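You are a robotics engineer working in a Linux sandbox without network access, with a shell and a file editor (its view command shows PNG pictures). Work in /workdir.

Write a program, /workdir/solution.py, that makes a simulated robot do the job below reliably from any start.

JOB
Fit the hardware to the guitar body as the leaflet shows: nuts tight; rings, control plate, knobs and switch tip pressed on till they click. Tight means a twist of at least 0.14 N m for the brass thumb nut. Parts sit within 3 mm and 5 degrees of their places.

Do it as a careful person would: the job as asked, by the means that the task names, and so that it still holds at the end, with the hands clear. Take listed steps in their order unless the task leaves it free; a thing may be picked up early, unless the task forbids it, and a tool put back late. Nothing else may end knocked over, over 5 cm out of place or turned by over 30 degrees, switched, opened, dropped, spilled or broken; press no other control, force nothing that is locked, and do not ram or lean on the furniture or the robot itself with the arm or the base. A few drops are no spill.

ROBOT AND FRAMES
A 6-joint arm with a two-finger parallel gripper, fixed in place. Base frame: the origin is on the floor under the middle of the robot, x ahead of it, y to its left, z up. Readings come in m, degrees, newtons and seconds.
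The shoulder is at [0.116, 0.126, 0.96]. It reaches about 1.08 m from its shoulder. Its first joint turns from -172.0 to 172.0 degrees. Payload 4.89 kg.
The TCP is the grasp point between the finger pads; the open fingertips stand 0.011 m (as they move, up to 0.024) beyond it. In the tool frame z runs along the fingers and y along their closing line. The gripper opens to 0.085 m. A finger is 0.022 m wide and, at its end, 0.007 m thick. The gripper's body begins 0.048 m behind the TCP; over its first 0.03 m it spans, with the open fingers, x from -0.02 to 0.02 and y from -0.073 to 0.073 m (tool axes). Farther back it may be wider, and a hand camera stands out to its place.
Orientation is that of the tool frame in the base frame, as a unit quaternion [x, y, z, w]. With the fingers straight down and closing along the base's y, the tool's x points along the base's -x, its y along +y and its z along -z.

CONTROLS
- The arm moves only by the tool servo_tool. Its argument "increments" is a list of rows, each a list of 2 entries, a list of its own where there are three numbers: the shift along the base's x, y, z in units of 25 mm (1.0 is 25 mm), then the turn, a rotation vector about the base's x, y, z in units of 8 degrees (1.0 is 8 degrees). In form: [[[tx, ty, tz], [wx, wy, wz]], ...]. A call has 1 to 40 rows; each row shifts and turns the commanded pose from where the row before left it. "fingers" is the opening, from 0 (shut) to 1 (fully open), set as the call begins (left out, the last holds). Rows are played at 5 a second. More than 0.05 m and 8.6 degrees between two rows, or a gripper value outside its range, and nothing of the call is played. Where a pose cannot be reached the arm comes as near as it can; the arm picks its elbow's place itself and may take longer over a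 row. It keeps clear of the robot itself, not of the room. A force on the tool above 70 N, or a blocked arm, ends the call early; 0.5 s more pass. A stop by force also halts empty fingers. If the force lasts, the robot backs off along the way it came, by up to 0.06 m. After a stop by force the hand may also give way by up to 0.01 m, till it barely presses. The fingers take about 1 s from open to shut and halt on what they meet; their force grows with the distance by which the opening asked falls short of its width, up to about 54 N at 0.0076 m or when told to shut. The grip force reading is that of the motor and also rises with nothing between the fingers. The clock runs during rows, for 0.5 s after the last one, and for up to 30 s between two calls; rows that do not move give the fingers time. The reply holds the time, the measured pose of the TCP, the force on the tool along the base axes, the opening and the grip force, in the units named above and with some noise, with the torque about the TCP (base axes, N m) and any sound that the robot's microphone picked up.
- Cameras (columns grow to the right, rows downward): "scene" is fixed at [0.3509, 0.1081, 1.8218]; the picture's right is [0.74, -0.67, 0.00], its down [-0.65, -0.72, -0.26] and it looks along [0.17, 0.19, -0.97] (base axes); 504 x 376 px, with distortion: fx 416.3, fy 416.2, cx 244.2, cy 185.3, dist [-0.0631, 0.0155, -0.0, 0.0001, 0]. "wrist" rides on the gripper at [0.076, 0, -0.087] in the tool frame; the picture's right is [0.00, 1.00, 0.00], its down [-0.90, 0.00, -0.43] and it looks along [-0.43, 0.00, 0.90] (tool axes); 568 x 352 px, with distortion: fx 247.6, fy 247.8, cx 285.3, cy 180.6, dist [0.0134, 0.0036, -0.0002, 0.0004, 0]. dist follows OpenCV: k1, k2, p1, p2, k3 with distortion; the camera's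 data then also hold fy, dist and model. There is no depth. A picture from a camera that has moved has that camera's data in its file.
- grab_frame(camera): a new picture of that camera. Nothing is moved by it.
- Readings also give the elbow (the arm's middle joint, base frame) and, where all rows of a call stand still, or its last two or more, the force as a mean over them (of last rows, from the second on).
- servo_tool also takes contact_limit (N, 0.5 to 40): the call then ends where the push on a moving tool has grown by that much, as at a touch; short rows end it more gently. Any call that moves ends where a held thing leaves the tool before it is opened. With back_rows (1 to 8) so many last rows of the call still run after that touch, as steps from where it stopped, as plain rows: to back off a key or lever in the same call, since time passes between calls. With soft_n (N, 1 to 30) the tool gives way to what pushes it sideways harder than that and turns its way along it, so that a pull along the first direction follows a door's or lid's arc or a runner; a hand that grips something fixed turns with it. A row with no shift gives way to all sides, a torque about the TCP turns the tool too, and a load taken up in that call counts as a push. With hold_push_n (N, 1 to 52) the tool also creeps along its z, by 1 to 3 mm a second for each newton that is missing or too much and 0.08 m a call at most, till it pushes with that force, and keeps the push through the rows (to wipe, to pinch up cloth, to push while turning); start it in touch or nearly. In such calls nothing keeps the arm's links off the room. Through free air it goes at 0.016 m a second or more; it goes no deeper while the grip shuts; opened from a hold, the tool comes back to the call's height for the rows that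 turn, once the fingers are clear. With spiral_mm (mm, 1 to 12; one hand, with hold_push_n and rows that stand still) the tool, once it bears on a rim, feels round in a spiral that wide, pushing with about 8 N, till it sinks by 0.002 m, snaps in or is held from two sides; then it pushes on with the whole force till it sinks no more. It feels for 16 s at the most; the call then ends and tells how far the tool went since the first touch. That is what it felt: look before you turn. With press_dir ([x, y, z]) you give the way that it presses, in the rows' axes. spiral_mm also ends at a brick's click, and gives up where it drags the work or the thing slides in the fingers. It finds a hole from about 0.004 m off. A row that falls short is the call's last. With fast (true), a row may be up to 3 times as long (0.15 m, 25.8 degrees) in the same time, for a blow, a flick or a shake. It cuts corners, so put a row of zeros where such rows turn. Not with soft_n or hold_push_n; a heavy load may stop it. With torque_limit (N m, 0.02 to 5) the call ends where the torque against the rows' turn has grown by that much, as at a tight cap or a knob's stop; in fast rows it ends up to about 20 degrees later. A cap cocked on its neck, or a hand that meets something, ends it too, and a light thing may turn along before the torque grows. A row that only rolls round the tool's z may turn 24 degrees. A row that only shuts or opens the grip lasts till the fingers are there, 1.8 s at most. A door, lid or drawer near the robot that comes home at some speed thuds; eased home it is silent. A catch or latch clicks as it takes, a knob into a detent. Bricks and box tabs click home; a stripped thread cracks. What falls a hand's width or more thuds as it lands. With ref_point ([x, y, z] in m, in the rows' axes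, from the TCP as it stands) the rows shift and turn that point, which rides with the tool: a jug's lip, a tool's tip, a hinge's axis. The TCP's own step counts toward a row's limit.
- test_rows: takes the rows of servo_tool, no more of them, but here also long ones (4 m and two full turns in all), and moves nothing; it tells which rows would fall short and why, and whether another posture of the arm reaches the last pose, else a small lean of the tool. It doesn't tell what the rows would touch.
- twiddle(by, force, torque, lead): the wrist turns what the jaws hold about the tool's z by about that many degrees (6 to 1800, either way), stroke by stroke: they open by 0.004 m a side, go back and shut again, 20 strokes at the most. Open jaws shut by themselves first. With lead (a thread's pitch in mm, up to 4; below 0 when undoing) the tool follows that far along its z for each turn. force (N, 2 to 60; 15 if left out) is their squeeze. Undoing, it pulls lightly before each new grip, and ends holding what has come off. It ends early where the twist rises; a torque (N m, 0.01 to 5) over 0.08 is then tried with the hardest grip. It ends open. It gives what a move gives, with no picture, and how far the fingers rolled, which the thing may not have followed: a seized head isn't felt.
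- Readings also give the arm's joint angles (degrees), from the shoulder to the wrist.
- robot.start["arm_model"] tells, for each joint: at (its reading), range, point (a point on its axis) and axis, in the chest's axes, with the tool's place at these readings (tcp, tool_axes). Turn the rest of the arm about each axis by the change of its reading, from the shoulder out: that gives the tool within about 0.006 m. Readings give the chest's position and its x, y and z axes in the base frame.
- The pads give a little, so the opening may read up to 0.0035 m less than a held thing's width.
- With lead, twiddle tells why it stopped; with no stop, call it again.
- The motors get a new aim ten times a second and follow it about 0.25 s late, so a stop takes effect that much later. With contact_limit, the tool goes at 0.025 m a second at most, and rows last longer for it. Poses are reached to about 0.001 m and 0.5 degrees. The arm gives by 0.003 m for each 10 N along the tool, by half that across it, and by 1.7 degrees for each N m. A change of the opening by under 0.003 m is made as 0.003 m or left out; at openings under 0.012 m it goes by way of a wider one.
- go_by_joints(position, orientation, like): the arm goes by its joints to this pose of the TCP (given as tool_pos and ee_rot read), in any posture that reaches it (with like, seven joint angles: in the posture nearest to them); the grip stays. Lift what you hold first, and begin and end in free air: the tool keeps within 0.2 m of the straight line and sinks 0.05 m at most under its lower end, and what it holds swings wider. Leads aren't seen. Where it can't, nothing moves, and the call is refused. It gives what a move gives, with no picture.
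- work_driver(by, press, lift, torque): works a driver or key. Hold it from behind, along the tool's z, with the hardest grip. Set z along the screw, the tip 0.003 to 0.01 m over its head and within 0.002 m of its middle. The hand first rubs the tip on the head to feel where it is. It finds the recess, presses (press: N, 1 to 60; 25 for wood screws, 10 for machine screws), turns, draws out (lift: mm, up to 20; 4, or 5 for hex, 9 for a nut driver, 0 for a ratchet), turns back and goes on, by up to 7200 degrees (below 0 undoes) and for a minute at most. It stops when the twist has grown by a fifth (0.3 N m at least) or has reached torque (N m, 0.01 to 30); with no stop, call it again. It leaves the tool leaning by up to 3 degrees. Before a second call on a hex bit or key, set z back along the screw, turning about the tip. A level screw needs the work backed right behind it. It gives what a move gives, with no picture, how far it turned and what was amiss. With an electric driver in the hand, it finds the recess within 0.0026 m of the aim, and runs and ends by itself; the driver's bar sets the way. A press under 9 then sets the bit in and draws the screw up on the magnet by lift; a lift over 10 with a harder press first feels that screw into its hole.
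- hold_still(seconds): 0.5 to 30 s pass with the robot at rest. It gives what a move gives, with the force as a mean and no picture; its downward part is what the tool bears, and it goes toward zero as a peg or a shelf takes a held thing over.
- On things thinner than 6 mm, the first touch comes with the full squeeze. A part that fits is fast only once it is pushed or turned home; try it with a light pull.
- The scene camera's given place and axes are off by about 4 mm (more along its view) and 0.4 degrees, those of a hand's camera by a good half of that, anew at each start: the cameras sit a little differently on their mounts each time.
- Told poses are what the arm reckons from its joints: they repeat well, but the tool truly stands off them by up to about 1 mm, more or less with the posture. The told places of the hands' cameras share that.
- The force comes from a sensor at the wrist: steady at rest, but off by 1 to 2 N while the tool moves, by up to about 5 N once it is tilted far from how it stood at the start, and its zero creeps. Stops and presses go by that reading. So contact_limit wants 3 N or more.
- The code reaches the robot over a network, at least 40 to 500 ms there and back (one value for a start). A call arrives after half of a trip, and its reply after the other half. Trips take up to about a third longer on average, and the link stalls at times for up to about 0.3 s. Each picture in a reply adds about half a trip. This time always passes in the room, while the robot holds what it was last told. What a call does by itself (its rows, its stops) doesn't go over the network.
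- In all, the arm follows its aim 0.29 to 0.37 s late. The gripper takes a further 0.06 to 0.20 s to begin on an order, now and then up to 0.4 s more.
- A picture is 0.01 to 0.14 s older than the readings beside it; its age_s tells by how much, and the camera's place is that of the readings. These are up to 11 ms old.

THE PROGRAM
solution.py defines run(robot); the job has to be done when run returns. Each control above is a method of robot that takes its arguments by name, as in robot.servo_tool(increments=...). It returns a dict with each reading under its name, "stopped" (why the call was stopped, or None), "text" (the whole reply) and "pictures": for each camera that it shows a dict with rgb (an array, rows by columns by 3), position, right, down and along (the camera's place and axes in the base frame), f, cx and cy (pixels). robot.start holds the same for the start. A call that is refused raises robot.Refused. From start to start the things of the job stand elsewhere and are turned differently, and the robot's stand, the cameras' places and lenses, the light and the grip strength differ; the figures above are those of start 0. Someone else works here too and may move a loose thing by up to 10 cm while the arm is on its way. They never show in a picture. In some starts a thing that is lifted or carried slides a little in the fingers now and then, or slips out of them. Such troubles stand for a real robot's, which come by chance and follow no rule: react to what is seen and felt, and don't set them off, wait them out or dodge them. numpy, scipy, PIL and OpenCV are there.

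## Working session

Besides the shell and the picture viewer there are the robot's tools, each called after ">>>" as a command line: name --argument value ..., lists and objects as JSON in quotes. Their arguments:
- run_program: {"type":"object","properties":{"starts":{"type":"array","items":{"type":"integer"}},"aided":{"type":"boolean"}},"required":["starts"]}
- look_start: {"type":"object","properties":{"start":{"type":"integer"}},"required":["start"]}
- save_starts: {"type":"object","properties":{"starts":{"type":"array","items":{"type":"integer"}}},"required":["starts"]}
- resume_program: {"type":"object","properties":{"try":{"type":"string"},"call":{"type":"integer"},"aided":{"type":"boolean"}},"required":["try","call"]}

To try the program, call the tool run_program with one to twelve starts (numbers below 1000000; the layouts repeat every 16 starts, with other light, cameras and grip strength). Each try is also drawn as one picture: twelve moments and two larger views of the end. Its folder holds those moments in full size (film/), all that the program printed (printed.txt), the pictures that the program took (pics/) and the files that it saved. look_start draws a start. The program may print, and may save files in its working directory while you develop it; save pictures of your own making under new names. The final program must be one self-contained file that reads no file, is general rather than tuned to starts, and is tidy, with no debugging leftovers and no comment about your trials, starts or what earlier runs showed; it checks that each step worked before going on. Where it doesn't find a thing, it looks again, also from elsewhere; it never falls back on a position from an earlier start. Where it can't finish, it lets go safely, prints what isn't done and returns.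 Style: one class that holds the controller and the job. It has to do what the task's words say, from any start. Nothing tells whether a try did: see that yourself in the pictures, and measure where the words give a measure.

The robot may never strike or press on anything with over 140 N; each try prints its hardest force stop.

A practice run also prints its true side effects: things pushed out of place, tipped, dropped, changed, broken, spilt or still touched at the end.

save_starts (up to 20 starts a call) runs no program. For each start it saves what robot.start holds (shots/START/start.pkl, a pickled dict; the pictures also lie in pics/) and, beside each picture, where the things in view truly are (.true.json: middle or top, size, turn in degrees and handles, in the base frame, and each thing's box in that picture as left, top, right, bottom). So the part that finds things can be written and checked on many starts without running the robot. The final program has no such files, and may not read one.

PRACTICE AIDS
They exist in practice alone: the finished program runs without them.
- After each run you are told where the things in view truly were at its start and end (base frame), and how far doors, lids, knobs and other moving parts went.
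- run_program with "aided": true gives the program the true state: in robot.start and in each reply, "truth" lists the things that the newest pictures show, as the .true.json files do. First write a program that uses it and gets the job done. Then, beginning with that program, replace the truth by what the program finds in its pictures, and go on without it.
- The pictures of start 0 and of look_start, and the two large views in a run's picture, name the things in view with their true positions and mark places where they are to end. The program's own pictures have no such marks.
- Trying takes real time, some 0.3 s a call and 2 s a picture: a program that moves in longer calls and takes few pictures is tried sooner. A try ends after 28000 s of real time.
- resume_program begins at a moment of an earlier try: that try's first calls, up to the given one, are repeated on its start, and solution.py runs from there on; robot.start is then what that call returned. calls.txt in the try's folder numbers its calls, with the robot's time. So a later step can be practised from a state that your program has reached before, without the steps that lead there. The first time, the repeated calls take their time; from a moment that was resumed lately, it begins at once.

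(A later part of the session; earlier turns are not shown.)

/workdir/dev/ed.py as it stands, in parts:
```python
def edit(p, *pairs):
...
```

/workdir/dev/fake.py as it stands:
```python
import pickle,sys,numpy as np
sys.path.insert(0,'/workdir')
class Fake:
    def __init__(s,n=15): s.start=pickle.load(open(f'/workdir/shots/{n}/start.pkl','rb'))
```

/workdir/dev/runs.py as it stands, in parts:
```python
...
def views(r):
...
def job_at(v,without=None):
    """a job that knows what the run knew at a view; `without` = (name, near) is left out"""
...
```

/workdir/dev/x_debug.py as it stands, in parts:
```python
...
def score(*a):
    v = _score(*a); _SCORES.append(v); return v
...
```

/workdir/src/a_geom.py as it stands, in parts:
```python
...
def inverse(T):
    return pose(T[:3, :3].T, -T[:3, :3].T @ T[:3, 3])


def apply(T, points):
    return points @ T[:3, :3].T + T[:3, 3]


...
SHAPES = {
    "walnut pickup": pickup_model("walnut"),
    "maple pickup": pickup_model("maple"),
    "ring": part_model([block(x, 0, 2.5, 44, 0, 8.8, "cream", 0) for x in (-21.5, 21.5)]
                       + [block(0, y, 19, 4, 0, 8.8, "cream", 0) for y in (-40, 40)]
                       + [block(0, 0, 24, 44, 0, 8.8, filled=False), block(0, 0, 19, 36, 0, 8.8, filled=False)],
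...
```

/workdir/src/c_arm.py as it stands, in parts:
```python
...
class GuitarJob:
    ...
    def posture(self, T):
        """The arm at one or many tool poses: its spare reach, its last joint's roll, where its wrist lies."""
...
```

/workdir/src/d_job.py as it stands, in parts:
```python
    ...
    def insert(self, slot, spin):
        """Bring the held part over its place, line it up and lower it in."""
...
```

```bash
cd /workdir; cat src/d_job.py; cat dev/x_debug.py; cat dev/brief.sh dev/build.sh dev/runs.py
```

```text
    # ---- fitting the parts

    def shift_guitar(self, T):
        """Take the guitar, with what is fitted to it, to lie at T."""
        for slot in self.slots:
            if slot.part:
                slot.part.pose = T @ inverse(self.guitar) @ slot.part.pose
        self.guitar = T

    def place_of(self, slot, height):
        """The pose of a part at a height over its place; the controls follow the plate as it was fitted."""
        T = self.guitar @ shift(z=height) @ slot.pose
        plate = self.slots[PLATE]
        if plate.done and slot.name in ("switch tip", "knob"):
            point = apply(plate.part.pose @ inverse(self.guitar @ shift(z=plate.seat) @ plate.pose), T[:3, 3])
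            T[:2, 3] = point[:2]
        return T

    def sight_guitar(self, view):
        """Correct the guitar's place, and that of the plate on it, from a view near by."""
        load = [(self.held.shape, self.tool @ inverse(self.grasp))] if self.held else []
        others = load + [thing for thing in self.things() if thing[0] is not GUITAR]
        T = fit(GUITAR, self.guitar, [view], (2, 2, 0.1, 0.02, 0.02, 0.7), (4, 3, 2, 1.5, 1.2), others)
        if score(GUITAR, T, [view], others) < 0.25:
            point = self.guitar[:3, 3]
            value, T = self.spot_guitar(self.overlook(point), point, 0.35, 4 * MM)
            if value < 0.2:
                raise RuntimeError("the guitar body is no longer in sight")
            self.shift_guitar(T)
            return False
        self.shift_guitar(T)
        if self.slots[PLATE].done:
            plate = self.slots[PLATE].part
            plate.pose = fit(plate.shape, plate.pose, [view], (0.7, 0.7, 0.1, 0.02, 0.02, 0.5), (2, 1.5, 1.2),
                             load + self.things(but=plate))
        return True

    def insert(self, slot, spin):
        """Bring the held part over its place, line it up and lower it in."""
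        def tool_at(height):
            return self.place_of(slot, height) @ spin @ self.grasp

        for _ in range(3):
            self.travel(tool_at(max(slot.entry + 0.011, 0.026)))
            if self.sight_guitar(self.look_at_load()):
                break
        self.sounds, bias = "", np.zeros(3)
        for _ in range(4):
            self.go(tool_at(slot.entry + 5 * MM), step=0.015)
            if not self.sight_guitar(self.look_at_load()):
                raise RuntimeError("the guitar body has moved")
            if self.room(tool_at(slot.rest + 3 * MM)[None], self.width + 4 * MM, self.things())[0] < -MM:
                raise RuntimeError(f"the {slot.name} has shifted too far in the fingers")
            self.home_in(shift(*bias) @ tool_at(slot.entry + 2 * MM))
            came_down = self.feed(tool_at(slot.rest), max(1.5 * MM, 0.5 * (slot.entry - slot.rest)))
            lean = np.cross(rotation_between(tool_at(slot.rest), self.tool), Z)
            if came_down and length(lean) < 2:
                slot.part = self.held
                return self.release()
            if slot.entry == 0 and length(lean) > 1:
                bias += unit(lean) * MM
            self.go(shift(z=tool_at(slot.entry + 7 * MM)[2, 3] - self.tool[2, 3]) @ self.tool, step=5 * MM)
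        raise RuntimeError(f"the {slot.name} does not go in")

    def feed(self, goal, within):
        """Lower the held part, feeling round if it lands on a rim; tells whether it came near enough to the goal."""
        self.play([self.STILL] * 3)
        self.tare = self.force
        self.lower(shift(z=goal[2, 3] - 2 * MM - self.tool[2, 3]) @ self.tool, MM, 6)
        if self.tool[2, 3] - goal[2, 3] > 1.5 * MM:
            self.play([self.STILL] * 5, hold_push_n=12, spiral_mm=2, press_dir=[0, 0, -1])
        self.ease()
        off = self.tool[:3, 3] - goal[:3, 3]
        return off[2] < within and length(off[:2]) < 4.5 * MM

    def measure(self, slot, views, lowest, highest):
        """Whether the views show a slot's part in its place, between these heights; if so its pose is corrected."""
        part, others = slot.part, self.things(but=slot.part)
        height = np.clip(apply(inverse(self.guitar), part.pose[:3, 3])[2], lowest, highest)
        place = self.place_of(slot, height)
        T = fit(part.shape, place, views, (1.5, 1.5, 2, 1.5, 1.5, 2), (4, 3, 2, 1.5, 1.2), others)
        off = inverse(place) @ T
        skew = 0.0 if part.shape.is_round else yaw_of(off)
        if (score(part.shape, T, views, others) < 0.2 or length(off[:2, 3]) > 2.5 * MM or abs(skew) > 4
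                or angle(off[:3, 2], Z) > 5 or not lowest - 2 * MM < height + off[2, 3] < highest + 2 * MM):
            return False
        part.pose = place @ shift(*off[:3, 3]) @ turn(Z, skew)
        return True

    def inspect(self, slot, lowest, highest):
        """Look whether a slot's part lies in its place, between these heights; in doubt from two more sides."""
        centre = apply(self.place_of(slot, lowest), slot.part.shape.centre) + 6 * MM * Z
        for bearings, slant in (((45, 135), 35), ((0, 180), 20)):
            views = [self.aim(centre, 0.165, self.slanted(bearing, slant), but=slot.part) for bearing in bearings]
            if self.sight_guitar(views[-1]) and self.measure(slot, views, lowest, highest):
                return True
        return False

    def from_above(self, slot, height, opening):
        """Bring the fingertips, pointing straight down, to 8 mm over a height on a slot's part."""
        part = slot.part
        grip = shift(z=height + finger_reach(opening)) @ turn(Y, 180) @ turn(Z, 90)
        poses = np.array([part.pose @ turn(Z, spin) @ grip for spin in (ANY_TURN if part.shape.is_round else HALF_TURNS)])
        rolls = abs(self.posture(poses).roll - self.posture(self.tool).roll)
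        _, k, _ = self.easiest(poses, 0.02 * rolls, opening, self.things(but=part))
        if k is None:
            raise RuntimeError(f"no room for the hand over the {slot.name}")
        self.travel(shift(z=part.shape.high[2] - height + 8 * MM) @ poses[k], opening)
        self.home_in(shift(z=part.shape.high[2] - height + 4 * MM) @ poses[k], 0.5 * MM)
        self.set_fingers(opening)
        self.tare = self.force
        return poses[k]

    def press(self, slot):
        """Press a part home with the fingertips, harder and harder till it clicks."""
        touch = self.from_above(slot, *slot.press)
        home = touch[2, 3] + self.place_of(slot, slot.seat)[2, 3] - slot.part.pose[2, 3]
        self.lower(shift(z=home - 2 * MM - self.tool[2, 3]) @ self.tool, 2 * MM, 5)
        clicked, self.sounds = "snap" in self.sounds, ""
        for force in (25, 40, 52):
            self.play([self.STILL] * 10, hold_push_n=force)
            self.play([self.STILL] * 2)
            is_down = self.tool[2, 3] - home < 0.5 * MM
            if "snap" in self.sounds or clicked and is_down:
                break
        self.ease()
        self.go(self.raised(self.tool, self.tool[2, 3] + 0.03), step=0.01)
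        if "snap" not in self.sounds and not is_down:
            raise RuntimeError(f"the {slot.name} did not click home")

    def tighten(self, slot):
        """Screw a nut down till it is tight."""
        opening = 2 * slot.part.shape.high[0] + 8 * MM
        grip = self.from_above(slot, 3.5 * MM, opening)
        if not self.lower(grip, 2 * MM, 6):
            raise RuntimeError("the fingers met something beside the nut")
        self.home_in(grip, MM, 0.6 * MM, 3 * MM * Z)
        for _ in range(5):
            stop = self.read(self.robot.twiddle(by=1800, force=15, torque=self.NUT_TORQUE, lead=1.0))["stopped"]
            if stop:
                break
        self.set_fingers(opening)
        self.go(self.raised(self.tool, self.tool[2, 3] + 0.03), step=0.01)
        if "torque asked for" not in str(stop):
            raise RuntimeError("the nut did not come tight")
        if not self.inspect(slot, slot.seat, slot.seat):
            raise RuntimeError("the nut is not down on the tailpiece")

    def bring(self, slot):
        """One go at getting a part into its slot. It may only be set down for a better grasp,
        and one that fell from the fingers right over the slot may be in it already."""
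        part = min((p for p in self.loose() if p.name == slot.name),
                   key=lambda p: -1.0 if p.pose is None else length(p.pose[:2, 3] - self.arm.base[:2]) - p.staged)
        place = self.place_of(slot, slot.rest)
        if part.pose is None and length(part.seen[:2] - place[:2, 3]) < 0.02:
            slot.part, part.pose = part, place
            return
        views = self.locate(part)
        targets = np.array([place @ turn(Z, spin) for spin in part.shape.spins])
        plan = direct = self.plan(part, targets, np.zeros(len(targets)), -slot.rest, 27 if part.shape.is_round else 40)
        if direct is None or (direct.steep or direct.shallow) and not (part.staged and part.pose[2, 2] > 0.9):
            plan = self.plan_regrasp(part) or direct
        if plan is None:
            raise RuntimeError(f"no way to grasp the {part.name}")
        self.pick(part, plan, views)
        part.staged = False
        if plan is direct:
            self.insert(slot, inverse(place) @ plan.target)
        else:
            self.set_down(plan.target)

    def fill(self, slot):
        """One go at a slot, from wherever it has got to; tells whether it is done."""
        if not slot.part:
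            self.bring(slot)
        if not slot.part:
            return False
        if not self.inspect(slot, slot.seat, max(slot.rest, (slot.rest + slot.entry) / 2 * (slot.press is not None))):
            slot.part = None
            raise RuntimeError(f"the {slot.name} is not in its place")
        if slot.press is not None:
            self.press(slot)
        elif slot.name == "nut":
            self.tighten(slot)
        slot.part.pose[2, 3] = self.place_of(slot, slot.seat)[2, 3]
        slot.done = True
        return True

    def review(self):
        """Look the finished work over; a part that does not show in its place counts as not done."""
        views = [self.aim(self.on_guitar(x, y, 0.01), 0.19, self.slanted(bearing, 30))
                 for x, y in ((0.02, 0), (-0.08, -0.04)) for bearing in (45, 135)]
        self.sight_guitar(views[-1])
        for slot in self.slots:
            slot.done = self.measure(slot, views, slot.seat, slot.seat) or self.inspect(slot, slot.seat, slot.seat)
        return True

    # ---- the job

    def recover(self):
        """After a step that failed: empty the hand safely and lift it clear."""
        part = self.held
        if self.has_lost_load():
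            part.seen = apply(self.tool @ inverse(self.grasp), part.shape.centre)
            part.pose, part.staged, self.held = None, False, None
        if not self.held:
            self.set_fingers(self.opening + 8 * MM)
            return self.go(self.raised(self.tool, self.tool[2, 3] + 0.03), step=0.01)
        self.go(self.raised(self.tool, self.tool[2, 3] + 0.02), step=8 * MM)
        part.pose = self.tool @ inverse(self.grasp)
        for up in sorted((Z, X, -X, Y, -Y, -Z), key=lambda up: -up @ (part.pose[2, :3] + 0.8 * Z)):
            targets, costs = self.free_places(part, resting(part.shape, up))
            k = self.easiest(targets @ self.grasp, costs, self.width + 6 * MM, self.things())[1] if len(costs) else None
            if k is not None:
                return self.set_down(targets[k])
        self.lower(shift(z=self.table - self.tool[2, 3]) @ self.tool, 4 * MM, 4)
        self.release()

    def attempt(self, step, *arguments):
        """Run a step; returns what it tells, or None after trouble."""
        try:
            return bool(step(*arguments))
        except (RuntimeError, self.robot.Refused) as trouble:
            print(f"Trouble: {trouble}")
            return None

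    def persist(self, goes, step, *arguments):
        """Repeat a step till it tells that it is done, making the hand safe after any trouble."""
        for _ in range(goes):
            outcome = self.attempt(step, *arguments)
            if outcome:
                return True
            if outcome is None and all(self.attempt(self.recover) is None for _ in range(3)):
                break
        return False

    def do(self):
        """Fit the parts in their order, stopping at one that can't be fitted, and end with the hand clear."""
        if self.persist(2, self.survey) and all(self.persist(14, self.fill, slot) for slot in self.slots):
            self.persist(2, self.review)
        self.attempt(self.go, self.raised(self.tool, self.table + 0.25))
        missing = [slot.name for slot in self.slots if not slot.done]
        print(f"Not done: {', '.join(missing)}" if missing else "All the hardware is fitted.")


def run(robot):
    GuitarJob(robot).do()


# ================= development only =================
import time, pickle, traceback
def _r(v, k=1): return np.round(np.asarray(v, float), k).tolist()
def _rel(A, B):
    D = inverse(A) @ B
    return _r(np.r_[D[:3, 3] * 1000, Rotation.from_matrix(D[:3, :3]).as_rotvec(degrees=True)])
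_LOG = open("log.txt", "w")
_SCORES = []; _EDGES = []
_score = score; _edge = edge_match
def score(*a):
    v = _score(*a); _SCORES.append(v); return v
def edge_match(*a):
    v = _edge(*a); _EDGES.append(v); return v
_RAW = [None]; _make_view = make_view
def make_view(p):
    _RAW[0] = np.ascontiguousarray(p["rgb"]); return _make_view(p)
class Debug(GuitarJob):
    calls = 0; views = []; npic = 0
    def log(self, *a, loud=False):
        print("[%d t%.0f]" % (self.calls, self.reply["t"]), *a, file=_LOG, flush=True)
        if loud: print("[%d]" % self.calls, *a)
    def body(self, T): return _r(apply(inverse(self.guitar), T[:3, 3]) * 1000) if self.guitar is not None else _r(T[:3, 3], 3)
    def read(self, reply):
        r = super().read(reply)
        if reply is not self.robot.start: self.calls += 1
        extra = {k: v for k, v in reply.items() if k not in ('t','tool_pos','ee_rot','force','moment','grip_width','gripper_force','joint angles','elbow','chest position','chest axes','stopped','text','pictures','truth','mean force','stops so far','arm_model',"joints allow a turn about the tool's z of") and not k.startswith('stopped in')}
        if extra or reply.get("stopped") and "changed by as much" not in reply["stopped"]: self.log("   reply", str(reply.get("stopped"))[:110], extra, "tcp", self.body(self.tool) if hasattr(self, "guitar") else "", "w%.1f" % (self.opening * 1e3), "F", _r(self.force))
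        return r
    def look(self):
        v = super().look(); self.calls += 1
        self.views.append(dict(call=self.calls, jpg=cv2.imencode(".jpg", _RAW[0], [cv2.IMWRITE_JPEG_QUALITY, 97, cv2.IMWRITE_JPEG_SAMPLING_FACTOR, cv2.IMWRITE_JPEG_SAMPLING_FACTOR_444])[1], cam=(v.told, v.focal, v.middle, v.lens), why=[f.name for f in traceback.extract_stack()[-5:-1]], pose=v.pose, tool=self.tool, opening=self.opening, tone=self.tone, things=self.named(), held=self.held and (self.held.name, self.tool @ inverse(self.grasp))))
        return v
    def named(self):
        return [(p.name, p.pose) for p in self.parts if p.pose is not None and p is not self.held] + [("guitar", self.guitar)] + [("mat", T) for _, T in self.mats] + [("leaflet", T) for _, T in self.leaflet[:1]]
    def where(self, p): return None if p.pose is None else "%s %s t%d" % (p.name[:6], _r(apply(p.pose, p.shape.centre), 3), angle(p.pose[:3, 2], Z))
    def calibrate(self):
        v = super().calibrate(); self.log("calibrated", _r(self.guitar[:3, 3], 4), "%.1f" % yaw_of(self.guitar), "score %.2f" % _SCORES[-1], "mount", _rel(np.eye(4), self.mount.pose)); return v
    def feel_top(self):
        h = super().feel_top(); self.log('felt', '%.1f' % ((h - self.guitar[2, 3]) * 1e3), _r(self.guitar[2, 3], 4), _rel(np.eye(4), self.mount.pose)); return h
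    def survey(self):
        super().survey(); self.log("survey missing", [p.name for p in self.parts if p.pose is None]); return True
    def look_closely(self, part, bearing):
        v, T, views = super().look_closely(part, bearing)
        self.log("   close", part.name, "%.2f" % v, None if T is None else "%s t%d" % (_r(apply(T, part.shape.centre), 3), angle(T[:3, 2], Z)), len(views)); return v, T, views
    def candidates(self, shape, maps, views, count):
        c = super().candidates(shape, maps, views, count)
        if maps.cell > 0.0012: self.log("   cand", [n for n in SHAPES if SHAPES[n] is shape][0], ["%.2f %s t%d" % (v, _r(apply(T, shape.centre), 3), angle(T[:3, 2], Z)) for v, T in c[:count + 1]])
        return c
    def hunt(self, part, n):
        self.log("HUNT", part.name, n, loud=True); super().hunt(part, n)
    def pick(self, part, plan, views):
        self.log("pick", self.where(part), "c%.0f w%.0f+%.0f tilt %.0f/%.0f" % (plan.cost, plan.width * 1e3, (plan.opening - plan.width) * 1e3, angle(plan.take[:3, 2], -Z), angle((plan.target @ plan.grasp)[:3, 2], -Z)), "tip", _r(apply(plan.grasp, finger_reach(plan.width) * Z) * 1e3), "shallow" * int(plan.shallow))
        P, n = part.pose, len(_EDGES)
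        try: super().pick(part, plan, views)
        finally: self.log("   picked w%.1f" % (self.opening * 1e3), "edges", _r(_EDGES[n:], 2), "moved", _rel(P, part.pose)[:3], "off", _rel(plan.grasp, self.grasp) if self.held else "")
    def look_at_load(self):
        G, n = self.grasp, len(_EDGES); v = super().look_at_load()
        c = self.held.shape.centre
        self.log("   inhand", _r((apply(inverse(self.grasp), c) - apply(inverse(G), c)) * 1e3), _rel(np.eye(4), inverse(self.grasp) @ G)[3:], _r(_EDGES[n:], 2), "w%.1f" % (self.opening * 1e3)); return v
    def sight_guitar(self, view):
        g, n = self.guitar, len(_SCORES); ok = super().sight_guitar(view)
        self.log("   guitar", _rel(g, self.guitar), _r(_SCORES[n:], 2), loud=not ok); return ok
    slot = SLOTS[0]
    def off(self):
        return _rel(self.guitar @ self.slot.pose, self.tool @ inverse(self.grasp))[:5] if self.held else self.body(self.tool)
    def lower(self, goal, step, limit):
        a = self.off(); ok = super().lower(goal, step, limit)
        self.log("   lower", a, "->", self.off(), "free" if ok else "touch", "F", _r(self.force - self.tare)); return ok
    def play(self, rows, **o):
        ok = super().play(rows, **o)
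        if "hold_push_n" in o: self.log("   push", o, self.off(), "F", _r(self.force - self.tare))
        return ok
    def set_down(self, target):
        self.log("set_down", self.body(target), _r(target[2, :3], 0)); super().set_down(target)
    def insert(self, slot, spin):
        self.log("insert", slot.name); super().insert(slot, spin)
    def measure(self, slot, views, lo, hi):
        ok = super().measure(slot, views, lo, hi)
        self.log("inspect", slot.name, ok, "%.2f" % _SCORES[-1], _rel(self.place_of(slot, 0), self.last_fit), loud=not ok); return ok
    def fill(self, slot):
        self.slot = slot; self.log("==== fill", slot.name); t0 = time.process_time()
        try: r = super().fill(slot)
        except RuntimeError as e: self.log("TROUBLE", e); raise
        self.log("done" if slot.done else "staged", self.sounds, "cpu %.0f" % (time.process_time() - t0)); return r
_fit = fit
def fit(*a, **k):
    Debug.last_fit = T = _fit(*a, **k); return T
def run(robot):
    job = Debug(robot)
    try: job.do()
    except Exception:
        job.log("\n".join(l[:150] for l in traceback.format_exc().splitlines() if "~~" not in l and "^^" not in l)[-700:], loud=True)
    finally:
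        pickle.dump(job.views, open("views.pkl", "wb")); job.log("end t%.0f cpu %.0f" % (job.reply["t"], time.process_time()), loud=True)
#!/bin/bash
# unusual lines of a run's log
for r in "$@"; do echo "--- $r"; grep -E "TROUBLE|HUNT|set_down|spiral|False|shallow|slipped|Error|end t|thud|crack|force" runs/$r/log.txt | grep -v "the tool went" | cut -c1-190; 
grep -E "   close " runs/$r/log.txt | awk '{for(i=1;i<=NF;i++) if ($i ~ /^-?[0-9]\.[0-9][0-9]$/ && $i<0.45) {print; break}}' | cut -c1-120; done
cd /workdir; cat src/a_geom.py src/b_vision.py src/c_arm.py $(ls src/d_*.py 2>/dev/null) "$@" > solution.py
import sys,pickle,glob,os; sys.path[:0]=['/workdir/dev','/workdir']
from lib import *
from solution import *
ALL=dict(SHAPES,guitar=GUITAR,mat=MAT,leaflet=LEAFLET)
def rundir(r): return sorted(glob.glob(f'/workdir/runs/*{r}*'))[-1]
def views(r):
    d=rundir(r); out={e['call']:e for e in pickle.load(open(d+'/views.pkl','rb'))}
    class D(dict):
        def __missing__(s,k):
            e=out[k]; told,f,m,lens=e['cam']
            p=dict(rgb=cv2.imdecode(e['jpg'],1),right=told[:3,0],down=told[:3,1],along=told[:3,2],position=told[:3,3],f=f[0],fy=f[1],cx=m[0],cy=m[1],dist=lens)
            v=make_view(p); v.pose=e['pose']; v.table=e['tone']; v.hand=[(bulk(hand_solids(e['opening'])),e['tool'])]
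            v.e=e; v.p=p; v.things=[(ALL[n],T) for n,T in e['things'] if T is not None]; s[k]=v; return v
    D.calls=sorted(out); D.info=out; return D()
def show(v,centre,items=(),size=70,scale=5,gain=1.0,text=None,others=()):
    u=project(v,np.array(centre)[None])[0]; M=np.array([[scale,0,size*scale/2-u[0]*scale],[0,scale,size*scale/2-u[1]*scale]])
    im=cv2.warpAffine(v.p['rgb'],M,(int(size*scale),int(size*scale)),flags=cv2.INTER_CUBIC); im=np.ascontiguousarray(np.clip(im[...,::-1]*gain,0,255).astype(np.uint8))
    for S,T in items:
        for q in outline_in(v,S,T,others)[1]: cv2.circle(im,tuple(np.round(M@[*q,1]).astype(int)),1,(0,255,0),-1)
    if text is not None: cv2.putText(im,str(text),(3,14),0,.5,(0,255,255),1)
    return im
def thing(v,name,near=None):
    c=[T for n,T in v.e['things'] if n==name]
    return c[0] if near is None else min(c,key=lambda T:length(T[:3,3]-near))

from fake import Fake
def job_at(v,without=None):
    """a job that knows what the run knew at a view; `without` = (name, near) is left out"""
    job=GuitarJob(Fake()); job.tone=v.e['tone']; job.mats=[]
    skip=thing(v,*without) if without and any(n==without[0] for n,_ in v.e['things']) else None
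    for n,T in v.e['things']:
        if n=='guitar': job.guitar=T; job.table=T[2,3]-.04
        elif n=='mat': job.mats.append((MAT,T))
        elif n=='leaflet': job.stand_leaflet(T)
        elif T is not skip: [p for p in job.parts if p.name==n and p.pose is None][0].pose=T
    return job
def locates(r):
    """groups of calls that belong to one close look: (name, centre, calls)"""
    import re
    V=views(r); out=[]
    for l in open(rundir(r)+'/log.txt'):
        m=re.match(r"\[(\d+) t\d+\]    cand ([a-z ]+) \['(\S+) \[([^\]]*)\] t(\d+)",l)
        if m:
            c=int(m[1]); calls=[]
            while c in V.info and 'locate' in V.info[c]['why'][-3:] and 'hunt' not in V.info[c]['why'] and len(calls)<3: calls.insert(0,c); c-=2
            if calls: out.append((m[2],np.array(eval(m[4])),calls,float(m[3]),int(m[5])))
    return V,out
```

```bash
cd /workdir; cat dev/ed.py; python3 - <<'E'
import sys; sys.path.insert(0,'dev')
from ed import edit
edit('src/d_job.py',("score(part.shape, T, views, others) < 0.2 or","score(part.shape, T, views, others) < 0.27 or"))
E
bash dev/build.sh dev/x_debug.py; python3 -c "import solution"; cat dev/t7.py; du -sh runs; df -h . | tail -1
```

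```text
def edit(p, *pairs):
    p='/workdir/'+p; s=open(p).read()
    for a,b in pairs:
        if isinstance(a,tuple):
            i=s.index(a[0]); j=s.index(a[1],i) if a[1] else len(s); s=s[:i]+b+s[j:]
        else:
            assert a in s, a
            s=s.replace(a,b)
    open(p,'w').write(s)
import sys,time; sys.path.insert(0,'/workdir/dev')
from runs import *
import re
for r in sys.argv[1:]:
    V=views(r); mats=None
    for l in open(rundir(r)+'/log.txt'):
        m=re.match(r"\[(\d+) t\d+\]    close ([a-z ]+) \S+ .* (\d)$",l)
        if not m: continue
        c=int(m[1]); calls=[k for k in V.calls if k<=c][-int(m[3]):]
        vs=[V[k] for k in calls]; job=job_at(vs[0])
        for p in job.parts:
            if p.pose is not None: p.seen=apply(p.pose,p.shape.centre)
        if mats is None: first=list(job.mats)
        else: job.mats=mats
        t=time.time(); job.sight_mats(vs); mats=job.mats
        others=[t_ for t_ in job.things() if t_[0] is not MAT]
        print(r,c,m[2][:6],' | '.join("%3d %.2f %s %.1f"%(sum(len(outline_in(v,MAT,T,others)[0]) for v in vs),edge_match(MAT,T,vs,others),np.round((inverse(F)@T)[:2,3]*1e3,1),yaw_of(inverse(F)@T)) for (_,T),(_,F) in zip(mats,first)),"%.2fs"%(time.time()-t))
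1.3G	runs
/dev/vda        252G  2.6G   79G   4% /
```

>>> run_program --starts '[12,13]'

```text
start 12: the program ran to its end; ended at 1352 s after 520 calls; force stops 0; side effects: none; picture: runs/023_start12/film.png
truly, at the start (base frame, m): guitar body middle [0.578, 0.361, 0.773], turned -48.0 degrees; maple pickup middle [0.827, 0.269, 0.762], turned -147.0 degrees; walnut pickup middle [0.975, 0.191, 0.758], turned 30.0 degrees; bridge middle [0.361, 0.679, 0.756], turned -53.0 degrees; tailpiece middle [0.426, 0.632, 0.755], turned -48.0 degrees; pickup ring middle [0.772, 0.149, 0.753], turned -30.0 degrees; pickup ring middle [0.862, 0.138, 0.753], turned 139.0 degrees; brass thumb nut middle [0.396, 0.649, 0.755], turned 42.0 degrees; brass thumb nut middle [0.514, 0.682, 0.746], turned 2.0 degrees; control plate middle [0.357, 0.57, 0.764], turned -48.0 degrees; wooden knob middle [0.276, 0.594, 0.757], turned -32.0 degrees; wooden knob middle [0.306, 0.63, 0.757], turned -69.0 degrees; switch tip middle [0.343, 0.428, 0.746], turned -98.0 degrees; hardware board middle [0.376, 0.586, 0.744], turned -48.0 degrees
truly, at the end (base frame, m): guitar body middle [0.577, 0.361, 0.773], turned -47.0 degrees; maple pickup middle [0.621, 0.315, 0.781], turned 133.0 degrees; walnut pickup middle [0.571, 0.369, 0.781], turned 133.0 degrees; bridge middle [0.537, 0.408, 0.791], turned -47.0 degrees; tailpiece middle [0.504, 0.443, 0.788], turned -48.0 degrees; pickup ring middle [0.571, 0.369, 0.785], turned 133.0 degrees; pickup ring middle [0.621, 0.315, 0.785], turned -47.0 degrees; brass thumb nut middle [0.474, 0.415, 0.8], turned 5.0 degrees; brass thumb nut middle [0.534, 0.471, 0.8], turned -30.0 degrees; control plate middle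 [0.463, 0.346, 0.784], turned -47.0 degrees; wooden knob middle [0.439, 0.372, 0.793], turned -66.0 degrees; wooden knob middle [0.463, 0.346, 0.793], turned -83.0 degrees; switch tip middle [0.487, 0.319, 0.794], turned -25.0 degrees; hardware board middle [0.376, 0.586, 0.744], turned -48.0 degrees; guitar leaflet middle [0.82, 0.587, 0.873], turned -40.0 degrees
[30] HUNT walnut pickup 0
All the hardware is fitted.
[520] end t1352 cpu 113

start 13: the program ran to its end; ended at 1415 s after 551 calls; force stops 2, the hardest at 164 N; side effects: none; picture: runs/023_start13/film.png
truly, at the start (base frame, m): guitar body middle [0.63, 0.397, 0.773], turned -45.0 degrees; maple pickup middle [0.88, 0.219, 0.762], turned -47.0 degrees; walnut pickup middle [0.972, 0.178, 0.761], turned 78.0 degrees; bridge middle [0.475, 0.608, 0.756], turned 33.0 degrees; tailpiece middle [0.419, 0.647, 0.755], turned -45.0 degrees; pickup ring middle [0.735, 0.154, 0.753], turned 42.0 degrees; pickup ring middle [0.81, 0.081, 0.753], turned -45.0 degrees; brass thumb nut middle [0.413, 0.488, 0.746], turned 64.0 degrees; brass thumb nut middle [0.541, 0.66, 0.746], turned -168.0 degrees; control plate middle [0.353, 0.581, 0.764], turned -45.0 degrees; wooden knob middle [0.371, 0.456, 0.748], turned 66.0 degrees; wooden knob middle [0.294, 0.47, 0.748], turned 109.0 degrees; switch tip middle [0.26, 0.53, 0.755], turned -81.0 degrees; hardware board middle [0.371, 0.599, 0.744], turned -45.0 degrees
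truly, at the end (base frame, m): guitar body middle [0.63, 0.397, 0.773], turned -45.0 degrees; maple pickup middle [0.676, 0.353, 0.781], turned -45.0 degrees; walnut pickup middle [0.624, 0.405, 0.781], turned 135.0 degrees; bridge middle [0.588, 0.442, 0.791], turned 135.0 degrees; tailpiece middle [0.554, 0.476, 0.788], turned -45.0 degrees; pickup ring middle [0.624, 0.405, 0.785], turned 135.0 degrees; pickup ring middle [0.676, 0.352, 0.785], turned 135.0 degrees; brass thumb nut middle [0.524, 0.447, 0.8], turned 46.0 degrees; brass thumb nut middle [0.583, 0.505, 0.8], turned -178.0 degrees; control plate middle [0.516, 0.377, 0.784], turned -45.0 degrees; wooden knob middle [0.516, 0.377, 0.793], turned 120.0 degrees; wooden knob middle [0.491, 0.402, 0.793], turned 97.0 degrees; switch tip middle [0.542, 0.351, 0.794], turned 52.0 degrees; hardware board middle [0.372, 0.601, 0.744], turned -45.0 degrees; guitar leaflet middle [0.817, 0.593, 0.873], turned -51.0 degrees
[30] HUNT walnut pickup 0
[333]    guitar [1.2, 0.7, 0.2, 0.0, -0.1, -0.6] [0.25, 0.55, 0.25, 0.17]
Trouble: the guitar body has moved
Trouble: the arm was stopped: stopped in row 1: the force on the tool passed its limit at 111 N (the readings are from after the stop); the commanded pose is now the measured one
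All the hardware is fitted.
[551] end t1415 cpu 108
```

```bash
cd /workdir; grep -n "" runs/023_start13/log.txt | awk -F'[][ ]' '{ if ($2>=315 && $2<=385) print }' | cut -c1-260; sed -n 330,345p runs/023_start13/calls.txt | cut -c1-250
```

```text
150:[318 t961]    close control plate 0.78 [0.353, 0.583, 0.764] t0 2
151:[318 t961] pick contro [0.353, 0.583, 0.764] t0 c9 w30+12 tilt 0/0 tip [0.0, 0.0, 7.6] 
152:[323 t975]    lower [-325.5, -69.5, 30.2] -> [-325.4, -69.3, 1.8] free F [0.5, -0.3, 0.8]
153:[327 t982]    picked w30.0 edges [0.76, 0.75] moved [0.6, 0.0, 0.0] off [-0.0, 0.0, 0.0, 0.0, 0.1, 0.0]
154:[327 t982] insert control plate
155:[329 t986]    inhand [0.8, 1.1, 0.1] [-0.0, 0.1, 0.1] [0.67, 0.65, 0.65, 0.57, 0.62, 0.59, 0.35, 0.19] w30.0
156:[329 t986]    guitar [-0.3, -0.3, -0.0, -0.0, -0.0, 0.2] [0.33]
157:[331 t988]    inhand [0.1, 0.0, -0.1] [0.0, 0.0, 0.0] [0.69, 0.69, 0.69, 0.68, 0.63, 0.63, 0.32, 0.21] w30.0
158:[333 t993]    guitar [1.2, 0.7, 0.2, 0.0, -0.1, -0.6] [0.25, 0.55, 0.25, 0.17]
159:[333 t993] TROUBLE the guitar body has moved
160:[334 t995] set_down [-304.0, -22.0, -31.0] [0.0, 0.0, 1.0]
161:[336 t1001]    inhand [-0.0, 0.2, 0.0] [-0.0, 0.1, 0.1] [0.66, 0.66, 0.66, 0.66, 0.58, 0.6, 0.28, 0.19] w30.0
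162:[338 t1005]    lower [-72.9, -238.4, -24.8, 0.1, -0.0] -> [-73.8, -237.9, -31.1, 0.1, -0.0] touch F [0.3, -0.7, 1.4]
163:[340 t1008] ==== fill control plate
164:[344 t1014]    close control plate 0.90 [0.405, 0.602, 0.764] t0 2
165:[344 t1014] pick contro [0.405, 0.602, 0.764] t0 c9 w30+12 tilt 0/0 tip [0.0, 0.0, 7.6] 
166:[350 t1029]    lower [-303.8, -20.9, 30.6] -> [-303.2, -21.1, 2.5] free F [0.2, -1.2, 0.9]
167:[353 t1034]    picked w30.0 edges [0.77, 0.77] moved [-0.0, -0.1, -0.0] off [1.0, 0.0, -0.3, 0.0, -0.2, 0.0]
168:[353 t1034] insert control plate
169:[355 t1039]    inhand [0.7, 1.1, 0.1] [-0.0, -0.0, 0.3] [0.65, 0.64, 0.64, 0.56, 0.6, 0.56, 0.34, 0.18] w30.0
170:[355 t1039]    guitar [0.6, -1.5, 0.0, 0.0, 0.0, -0.7] [0.43]
171:[357 t1041]    inhand [0.2, 0.1, -0.1] [0.0, -0.0, 0.1] [0.69, 0.69, 0.69, 0.68, 0.69, 0.63, 0.38, 0.2] w30.0
172:[357 t1041]    guitar [0.2, 0.1, 0.0, 0.0, 0.0, 0.1] [0.42]
173:[367 t1056]    lower [-0.1, -0.1, 2.1, -0.2, -0.0] -> [0.1, -0.3, -0.1, -0.2, -0.0] touch F [-0.2, 0.2, 1.5]
174:[368 t1059]    reply stopped in row 5: it sank and bears again, or is held from two sides; the commanded pose is now the measured o {'the tool went since the first touch': [-0.001, -0.0016, -0.0076]} tcp [-65.5, -96.7, 23.9] w30.0 F [-0.1, -1.8, 6.4]
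175:[368 t1059]    push {'hold_push_n': 12, 'spiral_mm': 2, 'press_dir': [0, 0, -1]} [1.9, 0.7, -7.8, 0.1, 0.0] F [-1.1, -2.0, 7.2]
176:[375 t1074]    guitar [-0.3, 0.7, 0.0, 0.0, 0.0, 0.5] [0.46]
177:[375 t1074] inspect control plate True 0.78 [-0.0, -0.5, -9.9, -0.1, -0.8, 0.3]
178:[380 t1086]    lower [-66.7, -96.1, 48.0] -> [-66.7, -95.9, 27.7] touch F [0.4, -0.2, 0.8]
179:[381 t1088]    reply None {'heard': 'snap'} tcp [-66.5, -95.7, 26.2] w16.0 F [-1.9, -2.0, 21.3]
180:[381 t1088]    push {'hold_push_n': 25} [-66.5, -95.7, 26.2] F [-2.7, -2.3, 21.0]
330 987.9 s servo_tool
331 988.0 s grab_frame
332 992.7 s servo_tool
333 992.8 s grab_frame
334 994.6 s servo_tool
335 1000.7 s servo_tool
336 1000.8 s grab_frame
337 1002.5 s servo_tool
338 1005.1 s servo_tool
339 1006.8 s servo_tool
340 1008.5 s servo_tool
341 1010.8 s servo_tool
342 1010.9 s grab_frame
343 1014.5 s servo_tool
344 1014.6 s grab_frame
345 1022.6 s servo_tool
```

```bash
cd /workdir; grep -n -E "force|TROUBLE|thud|HUNT" runs/023_start13/log.txt | cut -c1-300; echo; tail -n +215 runs/023_start13/log.txt | cut -c1-250 | head -70
```

```text
13:[30 t53] HUNT walnut pickup 0
159:[333 t993] TROUBLE the guitar body has moved
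186:[409 t1141]    reply stopped in row 4: the force on the tool passed its limit at 164 N (the readings are from after the stop); the  {} tcp [-363.6, -161.6, -2.6] w11.8 F [1.6, -3.0, 26.2]
187:[410 t1141]    reply stopped in row 1: the force on the tool passed its limit at 111 N (the readings are from after the stop); the  {} tcp [-365.5, -160.8, -9.9] w11.8 F [5.6, 1.6, -0.2]
189:[410 t1141] TROUBLE the arm was stopped: stopped in row 1: the force on the tool passed its limit at 111 N (the readings are from after the stop); the commanded pose is now the measured one

[475 t1273]    picked w17.5 edges [0.78, 0.83] moved [0.0, -0.1, -0.0] off [-0.0, 0.0, 0.4, 0.0, 0.0, 0.0]
[475 t1273] insert knob
[477 t1277]    inhand [-0.2, 1.1, -0.0] [0.0, 0.4, -0.0] [0.64, 0.64, 0.33, 0.13, 0.38, 0.67, 0.34, 0.39] w17.5
[477 t1277]    guitar [0.0, -0.4, 0.0, -0.0, 0.0, 0.2] [0.44]
[479 t1278]    inhand [-0.0, 0.1, -0.0] [0.0, 0.3, -0.0] [0.68, 0.69, 0.24, 0.26, 0.67, 0.69, 0.38, 0.46] w17.5
[479 t1278]    guitar [0.1, 0.0, 0.0, -0.0, 0.0, -0.0] [0.45]
[484 t1286]    lower [-0.1, 0.8, 18.5, -0.4, 0.2] -> [-0.6, 0.5, 15.3, -0.4, 0.2] touch F [-0.7, -0.0, -0.7]
[485 t1295]    reply stopped in row 5: it sank and bears again, or is held from two sides; the commanded pose is now the measured o {'the tool went since the first touch': [-0.0006, -0.0014, 0.0002]} tcp [-101.0, -97.6, 31.1] w17.5 F [-0.3, -0.4, 7.3
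[485 t1295]    push {'hold_push_n': 12, 'spiral_mm': 2, 'press_dir': [0, 0, -1]} [0.1, -1.2, 5.6, -0.6, 0.3] F [-1.5, -0.6, 7.0]
[492 t1307]    guitar [-0.1, -0.9, -0.0, 0.0, -0.0, 0.2] [0.45]
[492 t1307] inspect knob True 0.79 [0.6, -0.2, 5.9, -0.5, 0.1, 0.0]
[496 t1314]    lower [-101.8, -96.0, 50.2] -> [-101.9, -96.1, 46.1] touch F [-0.6, 0.6, 1.0]
[497 t1317]    reply None {'heard': 'snap'} tcp [-101.9, -95.4, 44.6] w0.0 F [-3.6, -2.0, 21.4]
[497 t1317]    push {'hold_push_n': 25} [-101.9, -95.4, 44.6] F [-5.3, -2.3, 21.3]
[503 t1325] done snap cpu 2
[503 t1325] ==== fill knob
[507 t1334]    close knob 0.74 [0.371, 0.457, 0.748] t0 2
[507 t1334] pick knob [0.371, 0.457, 0.748] t0 c7 w18+12 tilt 0/0 tip [0.0, 0.0, 1.5] 
[511 t1343]    lower [-224.3, -142.3, 16.3] -> [-224.8, -143.0, -12.1] free F [-0.6, 0.2, 0.2]
[514 t1348]    picked w18.6 edges [0.74, 0.78] moved [0.0, -0.1, -0.0] off [-0.3, 0.0, -0.3, 0.0, 0.0, 0.0]
[514 t1348] insert knob
[516 t1352]    inhand [-0.2, 0.9, -0.0] [0.0, 0.2, -0.0] [0.62, 0.63, 0.24, 0.22, 0.41, 0.58, 0.38, 0.39] w18.6
[516 t1352]    guitar [-0.1, 0.1, 0.0, 0.0, 0.0, -0.1] [0.46]
[518 t1354]    inhand [0.0, 0.2, -0.0] [0.0, 0.3, -0.0] [0.66, 0.66, 0.25, 0.23, 0.64, 0.6, 0.37, 0.42] w18.6
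[518 t1354]    guitar [0.3, 0.2, 0.0, -0.0, -0.0, 0.1] [0.46]
[523 t1361]    lower [-0.2, 1.0, 18.8, 0.1, -0.3] -> [-0.5, 0.9, 15.9, 0.1, -0.2] touch F [-0.0, -0.2, 0.7]
[524 t1364]    reply stopped in row 5: it sank and bears again, or is held from two sides; the commanded pose is now the measured o {'the tool went since the first touch': [-0.0005, -0.0001, -0.0119], 'heard': 'snap'} tcp [-65.7, -96.0, 29.9] w18.6 F
[524 t1364]    push {'hold_push_n': 12, 'spiral_mm': 2, 'press_dir': [0, 0, -1]} [-0.6, 0.4, 3.9, 0.1, -0.2] F [-1.6, -0.9, 7.5]
[531 t1376]    guitar [0.2, 0.2, 0.0, 0.0, 0.0, -0.2] [0.43]
[531 t1376] inspect knob True 0.73 [0.3, -0.5, 4.7, -1.2, -0.1, 0.0]
[535 t1383]    lower [-66.1, -96.1, 49.4] -> [-66.5, -95.3, 45.0] touch F [-0.5, -0.6, 0.8]
[536 t1386]    push {'hold_push_n': 25} [-66.3, -95.0, 44.5] F [-5.1, -2.9, 21.5]
[542 t1394] done  cpu 2
[550 t1412]    guitar [-0.9, -0.4, -0.0, 0.0, -0.0, -0.1] [0.47]
[550 t1412] inspect walnut pickup True 0.73 [0.8, 0.3, -11.2, 0.1, -0.6, 0.0]
[550 t1412] inspect maple pickup True 0.63 [0.0, -0.2, -11.4, -0.0, -0.2, -0.0]
[550 t1412] inspect ring True 0.86 [0.3, 0.4, 0.7, 0.1, 0.1, 0.5]
[550 t1412] inspect ring True 0.87 [0.4, 0.5, 0.4, 0.2, 0.5, -0.2]
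[550 t1412] inspect tailpiece True 0.51 [0.7, 1.2, 1.9, 0.1, -0.8, 0.5]
[550 t1412] inspect bridge True 0.70 [0.8, 1.0, 4.2, 0.2, -0.6, -0.1]
[550 t1412] inspect nut True 0.61 [0.4, 0.3, 13.4, -1.3, 0.1, -0.0]
[550 t1412] inspect nut True 0.49 [0.1, 0.7, 13.6, 1.3, 1.0, 0.0]
[550 t1412] inspect control plate True 0.65 [-0.5, 0.4, -11.4, -0.3, 0.1, 0.3]
[550 t1412] inspect switch tip True 0.58 [0.1, 0.0, 3.7, 0.1, 0.2, 0.0]
[550 t1412] inspect knob True 0.71 [0.1, 0.2, 4.8, 0.1, 0.0, 0.0]
[550 t1412] inspect knob True 0.64 [0.2, -0.1, 4.9, -0.2, -0.0, 0.0]
[551 t1415] end t1415 cpu 108
```

```bash
cd /workdir; sed -n 181,204p runs/023_start13/log.txt | cut -c1-330; sed -n 400,412p runs/023_start13/calls.txt; ls runs/023_start13 runs/023_start13/film | head -40
```

```text
[387 t1096] done snap cpu 7
[387 t1096] ==== fill switch tip
[393 t1110]    close switch tip 0.75 [0.262, 0.531, 0.755] t89 3
[393 t1110] pick switch [0.262, 0.531, 0.755] t89 c45 w12+12 tilt 75/15 tip [-6.4, 0.0, 3.8] 
[398 t1124]    lower [-365.7, -161.0, 17.8] -> [-365.8, -161.1, -10.0] free F [4.6, 0.3, -1.1]
[409 t1141]    reply stopped in row 4: the force on the tool passed its limit at 164 N (the readings are from after the stop); the  {} tcp [-363.6, -161.6, -2.6] w11.8 F [1.6, -3.0, 26.2]
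[410 t1141]    reply stopped in row 1: the force on the tool passed its limit at 111 N (the readings are from after the stop); the  {} tcp [-365.5, -160.8, -9.9] w11.8 F [5.6, 1.6, -0.2]
[410 t1141]    picked w11.8 edges [0.64, 0.73] moved [-0.0, 0.5, -0.7] off [9.9, 0.0, -0.3, 0.0, -1.9, 0.0]
[410 t1141] TROUBLE the arm was stopped: stopped in row 1: the force on the tool passed its limit at 111 N (the readings are from after the stop); the commanded pose is now the measured one
[411 t1143] set_down [-393.2, -142.1, -24.9] [-1.0, 0.0, 0.0]
[413 t1150]    inhand [-10.3, 0.5, 3.1] [-0.0, -0.0, 0.0] [0.11, 0.07, 0.1, 0.43, 0.09, 0.09, 0.1, 0.12] w11.8
[415 t1154]    lower [-362.0, -45.2, -18.9, -0.6, 89.8] -> [-362.9, -46.4, -29.0, -0.9, 90.1] free F [0.3, -0.8, -0.1]
[417 t1157] ==== fill switch tip
[423 t1174]    close switch tip 0.67 [0.273, 0.591, 0.755] t90 3
[423 t1174] pick switch [0.273, 0.591, 0.755] t90 c49 w12+12 tilt 70/20 tip [-6.3, 0.0, 4.0] 
[429 t1188]    lower [-370.9, -123.4, 19.7] -> [-371.1, -124.2, -9.0] free F [0.0, 0.3, -0.2]
[434 t1196]    picked w11.8 edges [0.62, 0.63] moved [0.0, 0.6, -0.6] off [0.6, 0.0, -0.5, 0.0, -0.2, 0.0]
[434 t1196] insert switch tip
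[436 t1203]    inhand [-0.7, 0.9, 0.1] [0.0, -0.1, -0.0] [0.52, 0.55, 0.24, 0.26, 0.55, 0.54, 0.48, 0.13] w11.8
[436 t1203]    guitar [-1.0, -0.0, -0.0, 0.0, 0.0, -0.0] [0.57]
[438 t1204]    inhand [-0.0, 0.7, 0.0] [-0.0, -0.0, 0.0] [0.59, 0.59, 0.37, 0.36, 0.58, 0.63, 0.39, 0.44] w11.8
[438 t1204]    guitar [0.1, 0.1, -0.0, 0.0, 0.0, 0.0] [0.62]
[441 t1209]    lower [0.6, 0.2, 21.6, -0.1, 0.3] -> [0.4, 0.1, 18.4, -0.1, 0.3] touch F [0.0, -0.2, 0.8]
[442 t1214]    reply stopped in row 5: it sank and bears again, or is held from two sides; the commanded pose is now the measured o {'the tool went since the first touch': [0.0008, 0.0004, -0.0153], 'heard': 'snap'} tcp [-32.1, -110.8, 29.9] w11.8 F [-0.0, -0.6, 6.6]
400 1126.6 s servo_tool
401 1128.1 s servo_tool
402 1129.6 s servo_tool
403 1131.1 s servo_tool
404 1132.6 s servo_tool
405 1134.2 s servo_tool
406 1135.7 s servo_tool
407 1137.2 s servo_tool
408 1138.7 s servo_tool
409 1140.8 s servo_tool
410 1141.4 s servo_tool
411 1142.9 s servo_tool
412 1149.6 s servo_tool
runs/023_start13:
calls.txt
film
film.png
log.txt
pics
printed.txt
solution.py
views.pkl

runs/023_start13/film:
00_0s.png
01_42s.png
02_101s.png
03_155s.png
04_198s.png
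05_279s.png
06_364s.png
07_505s.png
08_711s.png
09_1062s.png
10_1244s.png
11_1415s.png
```

```bash
cd /workdir; bash dev/build.sh; cat > dev/t9.py <<'E'
import sys; sys.path.insert(0,'/workdir/dev')
from runs import *
V=views('023_start13'); print([c for c in V.calls if 385<c<430])
for c in (395,425):
    v=V[c]; job=job_at(v); G=job.guitar; T=inverse(G)@v.e['tool']
    print(c,np.round(T[:3,3]*1e3,1),'z',np.round(T[:3,2],2),'x',np.round(T[:3,0],2),'y',np.round(T[:3,1],2),v.e['opening'])
    for n,P in v.e['things']:
        if n in SHAPES and apply(inverse(G),P[:3,3])[0]<-.2: print('   ',n,np.round(apply(inverse(G)@P,SHAPES[n].centre)*1e3))
        if n=='mat': print('   mat',np.round((inverse(G)@P)[:3,3]*1e3))
    p=job.posture(v.e['tool']); print(np.round(apply(inverse(G),p.joints)*1e3), p.spare,p.roll)
cv2.imwrite('dev/a.png',np.vstack([V[c].p['rgb'][...,::-1] for c in (395,425)]))
E
python3 dev/t9.py
```

```text
[389, 391, 393, 395, 413, 419, 421, 423, 425]
395 [-366.3 -158.9   23. ] z [ 0.73 -0.63 -0.26] x [ 0.19 -0.17  0.97] y [-0.65 -0.76 -0.  ] 0.0247
    switch tip [-353. -172.  -25.]
    knob [-288. -191.  -32.]
    knob [-224. -146.  -32.]
   mat [-326.  -46.  -40.]
   mat [310. -37. -40.]
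[[-500.  -45.   70.]
 [-544.   -7.   86.]
 [-533.  -33.  181.]
 [-410.   18.  181.]] 0.04535483615645797 -7.213452495528657
425 [-372.  -123.8   24.4] z [-0.94 -0.02 -0.34] x [-0.34 -0.01  0.94] y [-0.02  1.    0.  ] 0.0239
    switch tip [-389. -124.  -25.]
    knob [-288. -191.  -32.]
    knob [-224. -146.  -32.]
   mat [-326.  -45.  -40.]
   mat [310. -37. -40.]
[[-201. -120.   87.]
 [-145. -119.  107.]
 [-160. -205.  156.]
 [ -29. -229.  156.]] 0.344027303804742 58.69436599440902
```

View /workdir/dev/a.png

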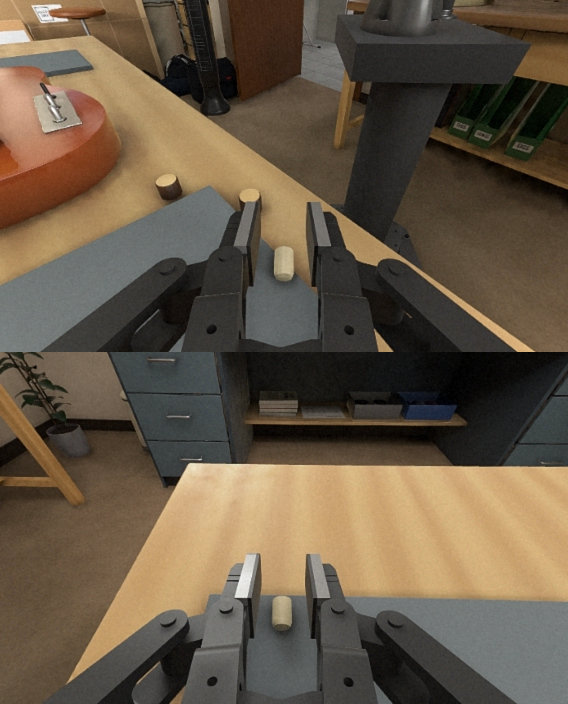

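```bash
cd /workdir; cat > solution.py <<'E'
import numpy as np
from scipy.spatial.transform import Rotation
def run(robot):
    S=[[0.,0,0],[0.,0,0]]
    r=robot.servo_tool(increments=[S]*4)
    f0=np.array(r.get('mean force',r['force'])); m0=np.array(r['moment']); p0=np.array(r['tool_pos']); R=Rotation.from_quat(r['ee_rot']).as_matrix()
    print(p0,f0,m0,r['joint angles'],r['elbow'],R[:,2])
    for k in range(5):
        r=robot.servo_tool(increments=[[[0,0,3/25],[0,0,0]],[[0,0,-4.2/25],[0,0,0]],S,S,S])
        f=np.array(r.get('mean force',r['force']))-f0; m=np.array(r['moment'])-m0
        print(np.round((np.array(r['tool_pos'])-p0)*1e3,1),'f',np.round(f,1),'m',np.round(m,2),'contact along tool mm',np.round(R.T@np.cross(f,m)/max(f@f,1e-6)*1e3),r['stopped'],np.round(np.degrees((Rotation.from_quat(r['ee_rot'])*Rotation.from_matrix(R).inv()).as_rotvec()),1))
        if np.linalg.norm(f)>30: break
    robot.grab_frame(camera='scene')
E
```

```text
(no output)
```

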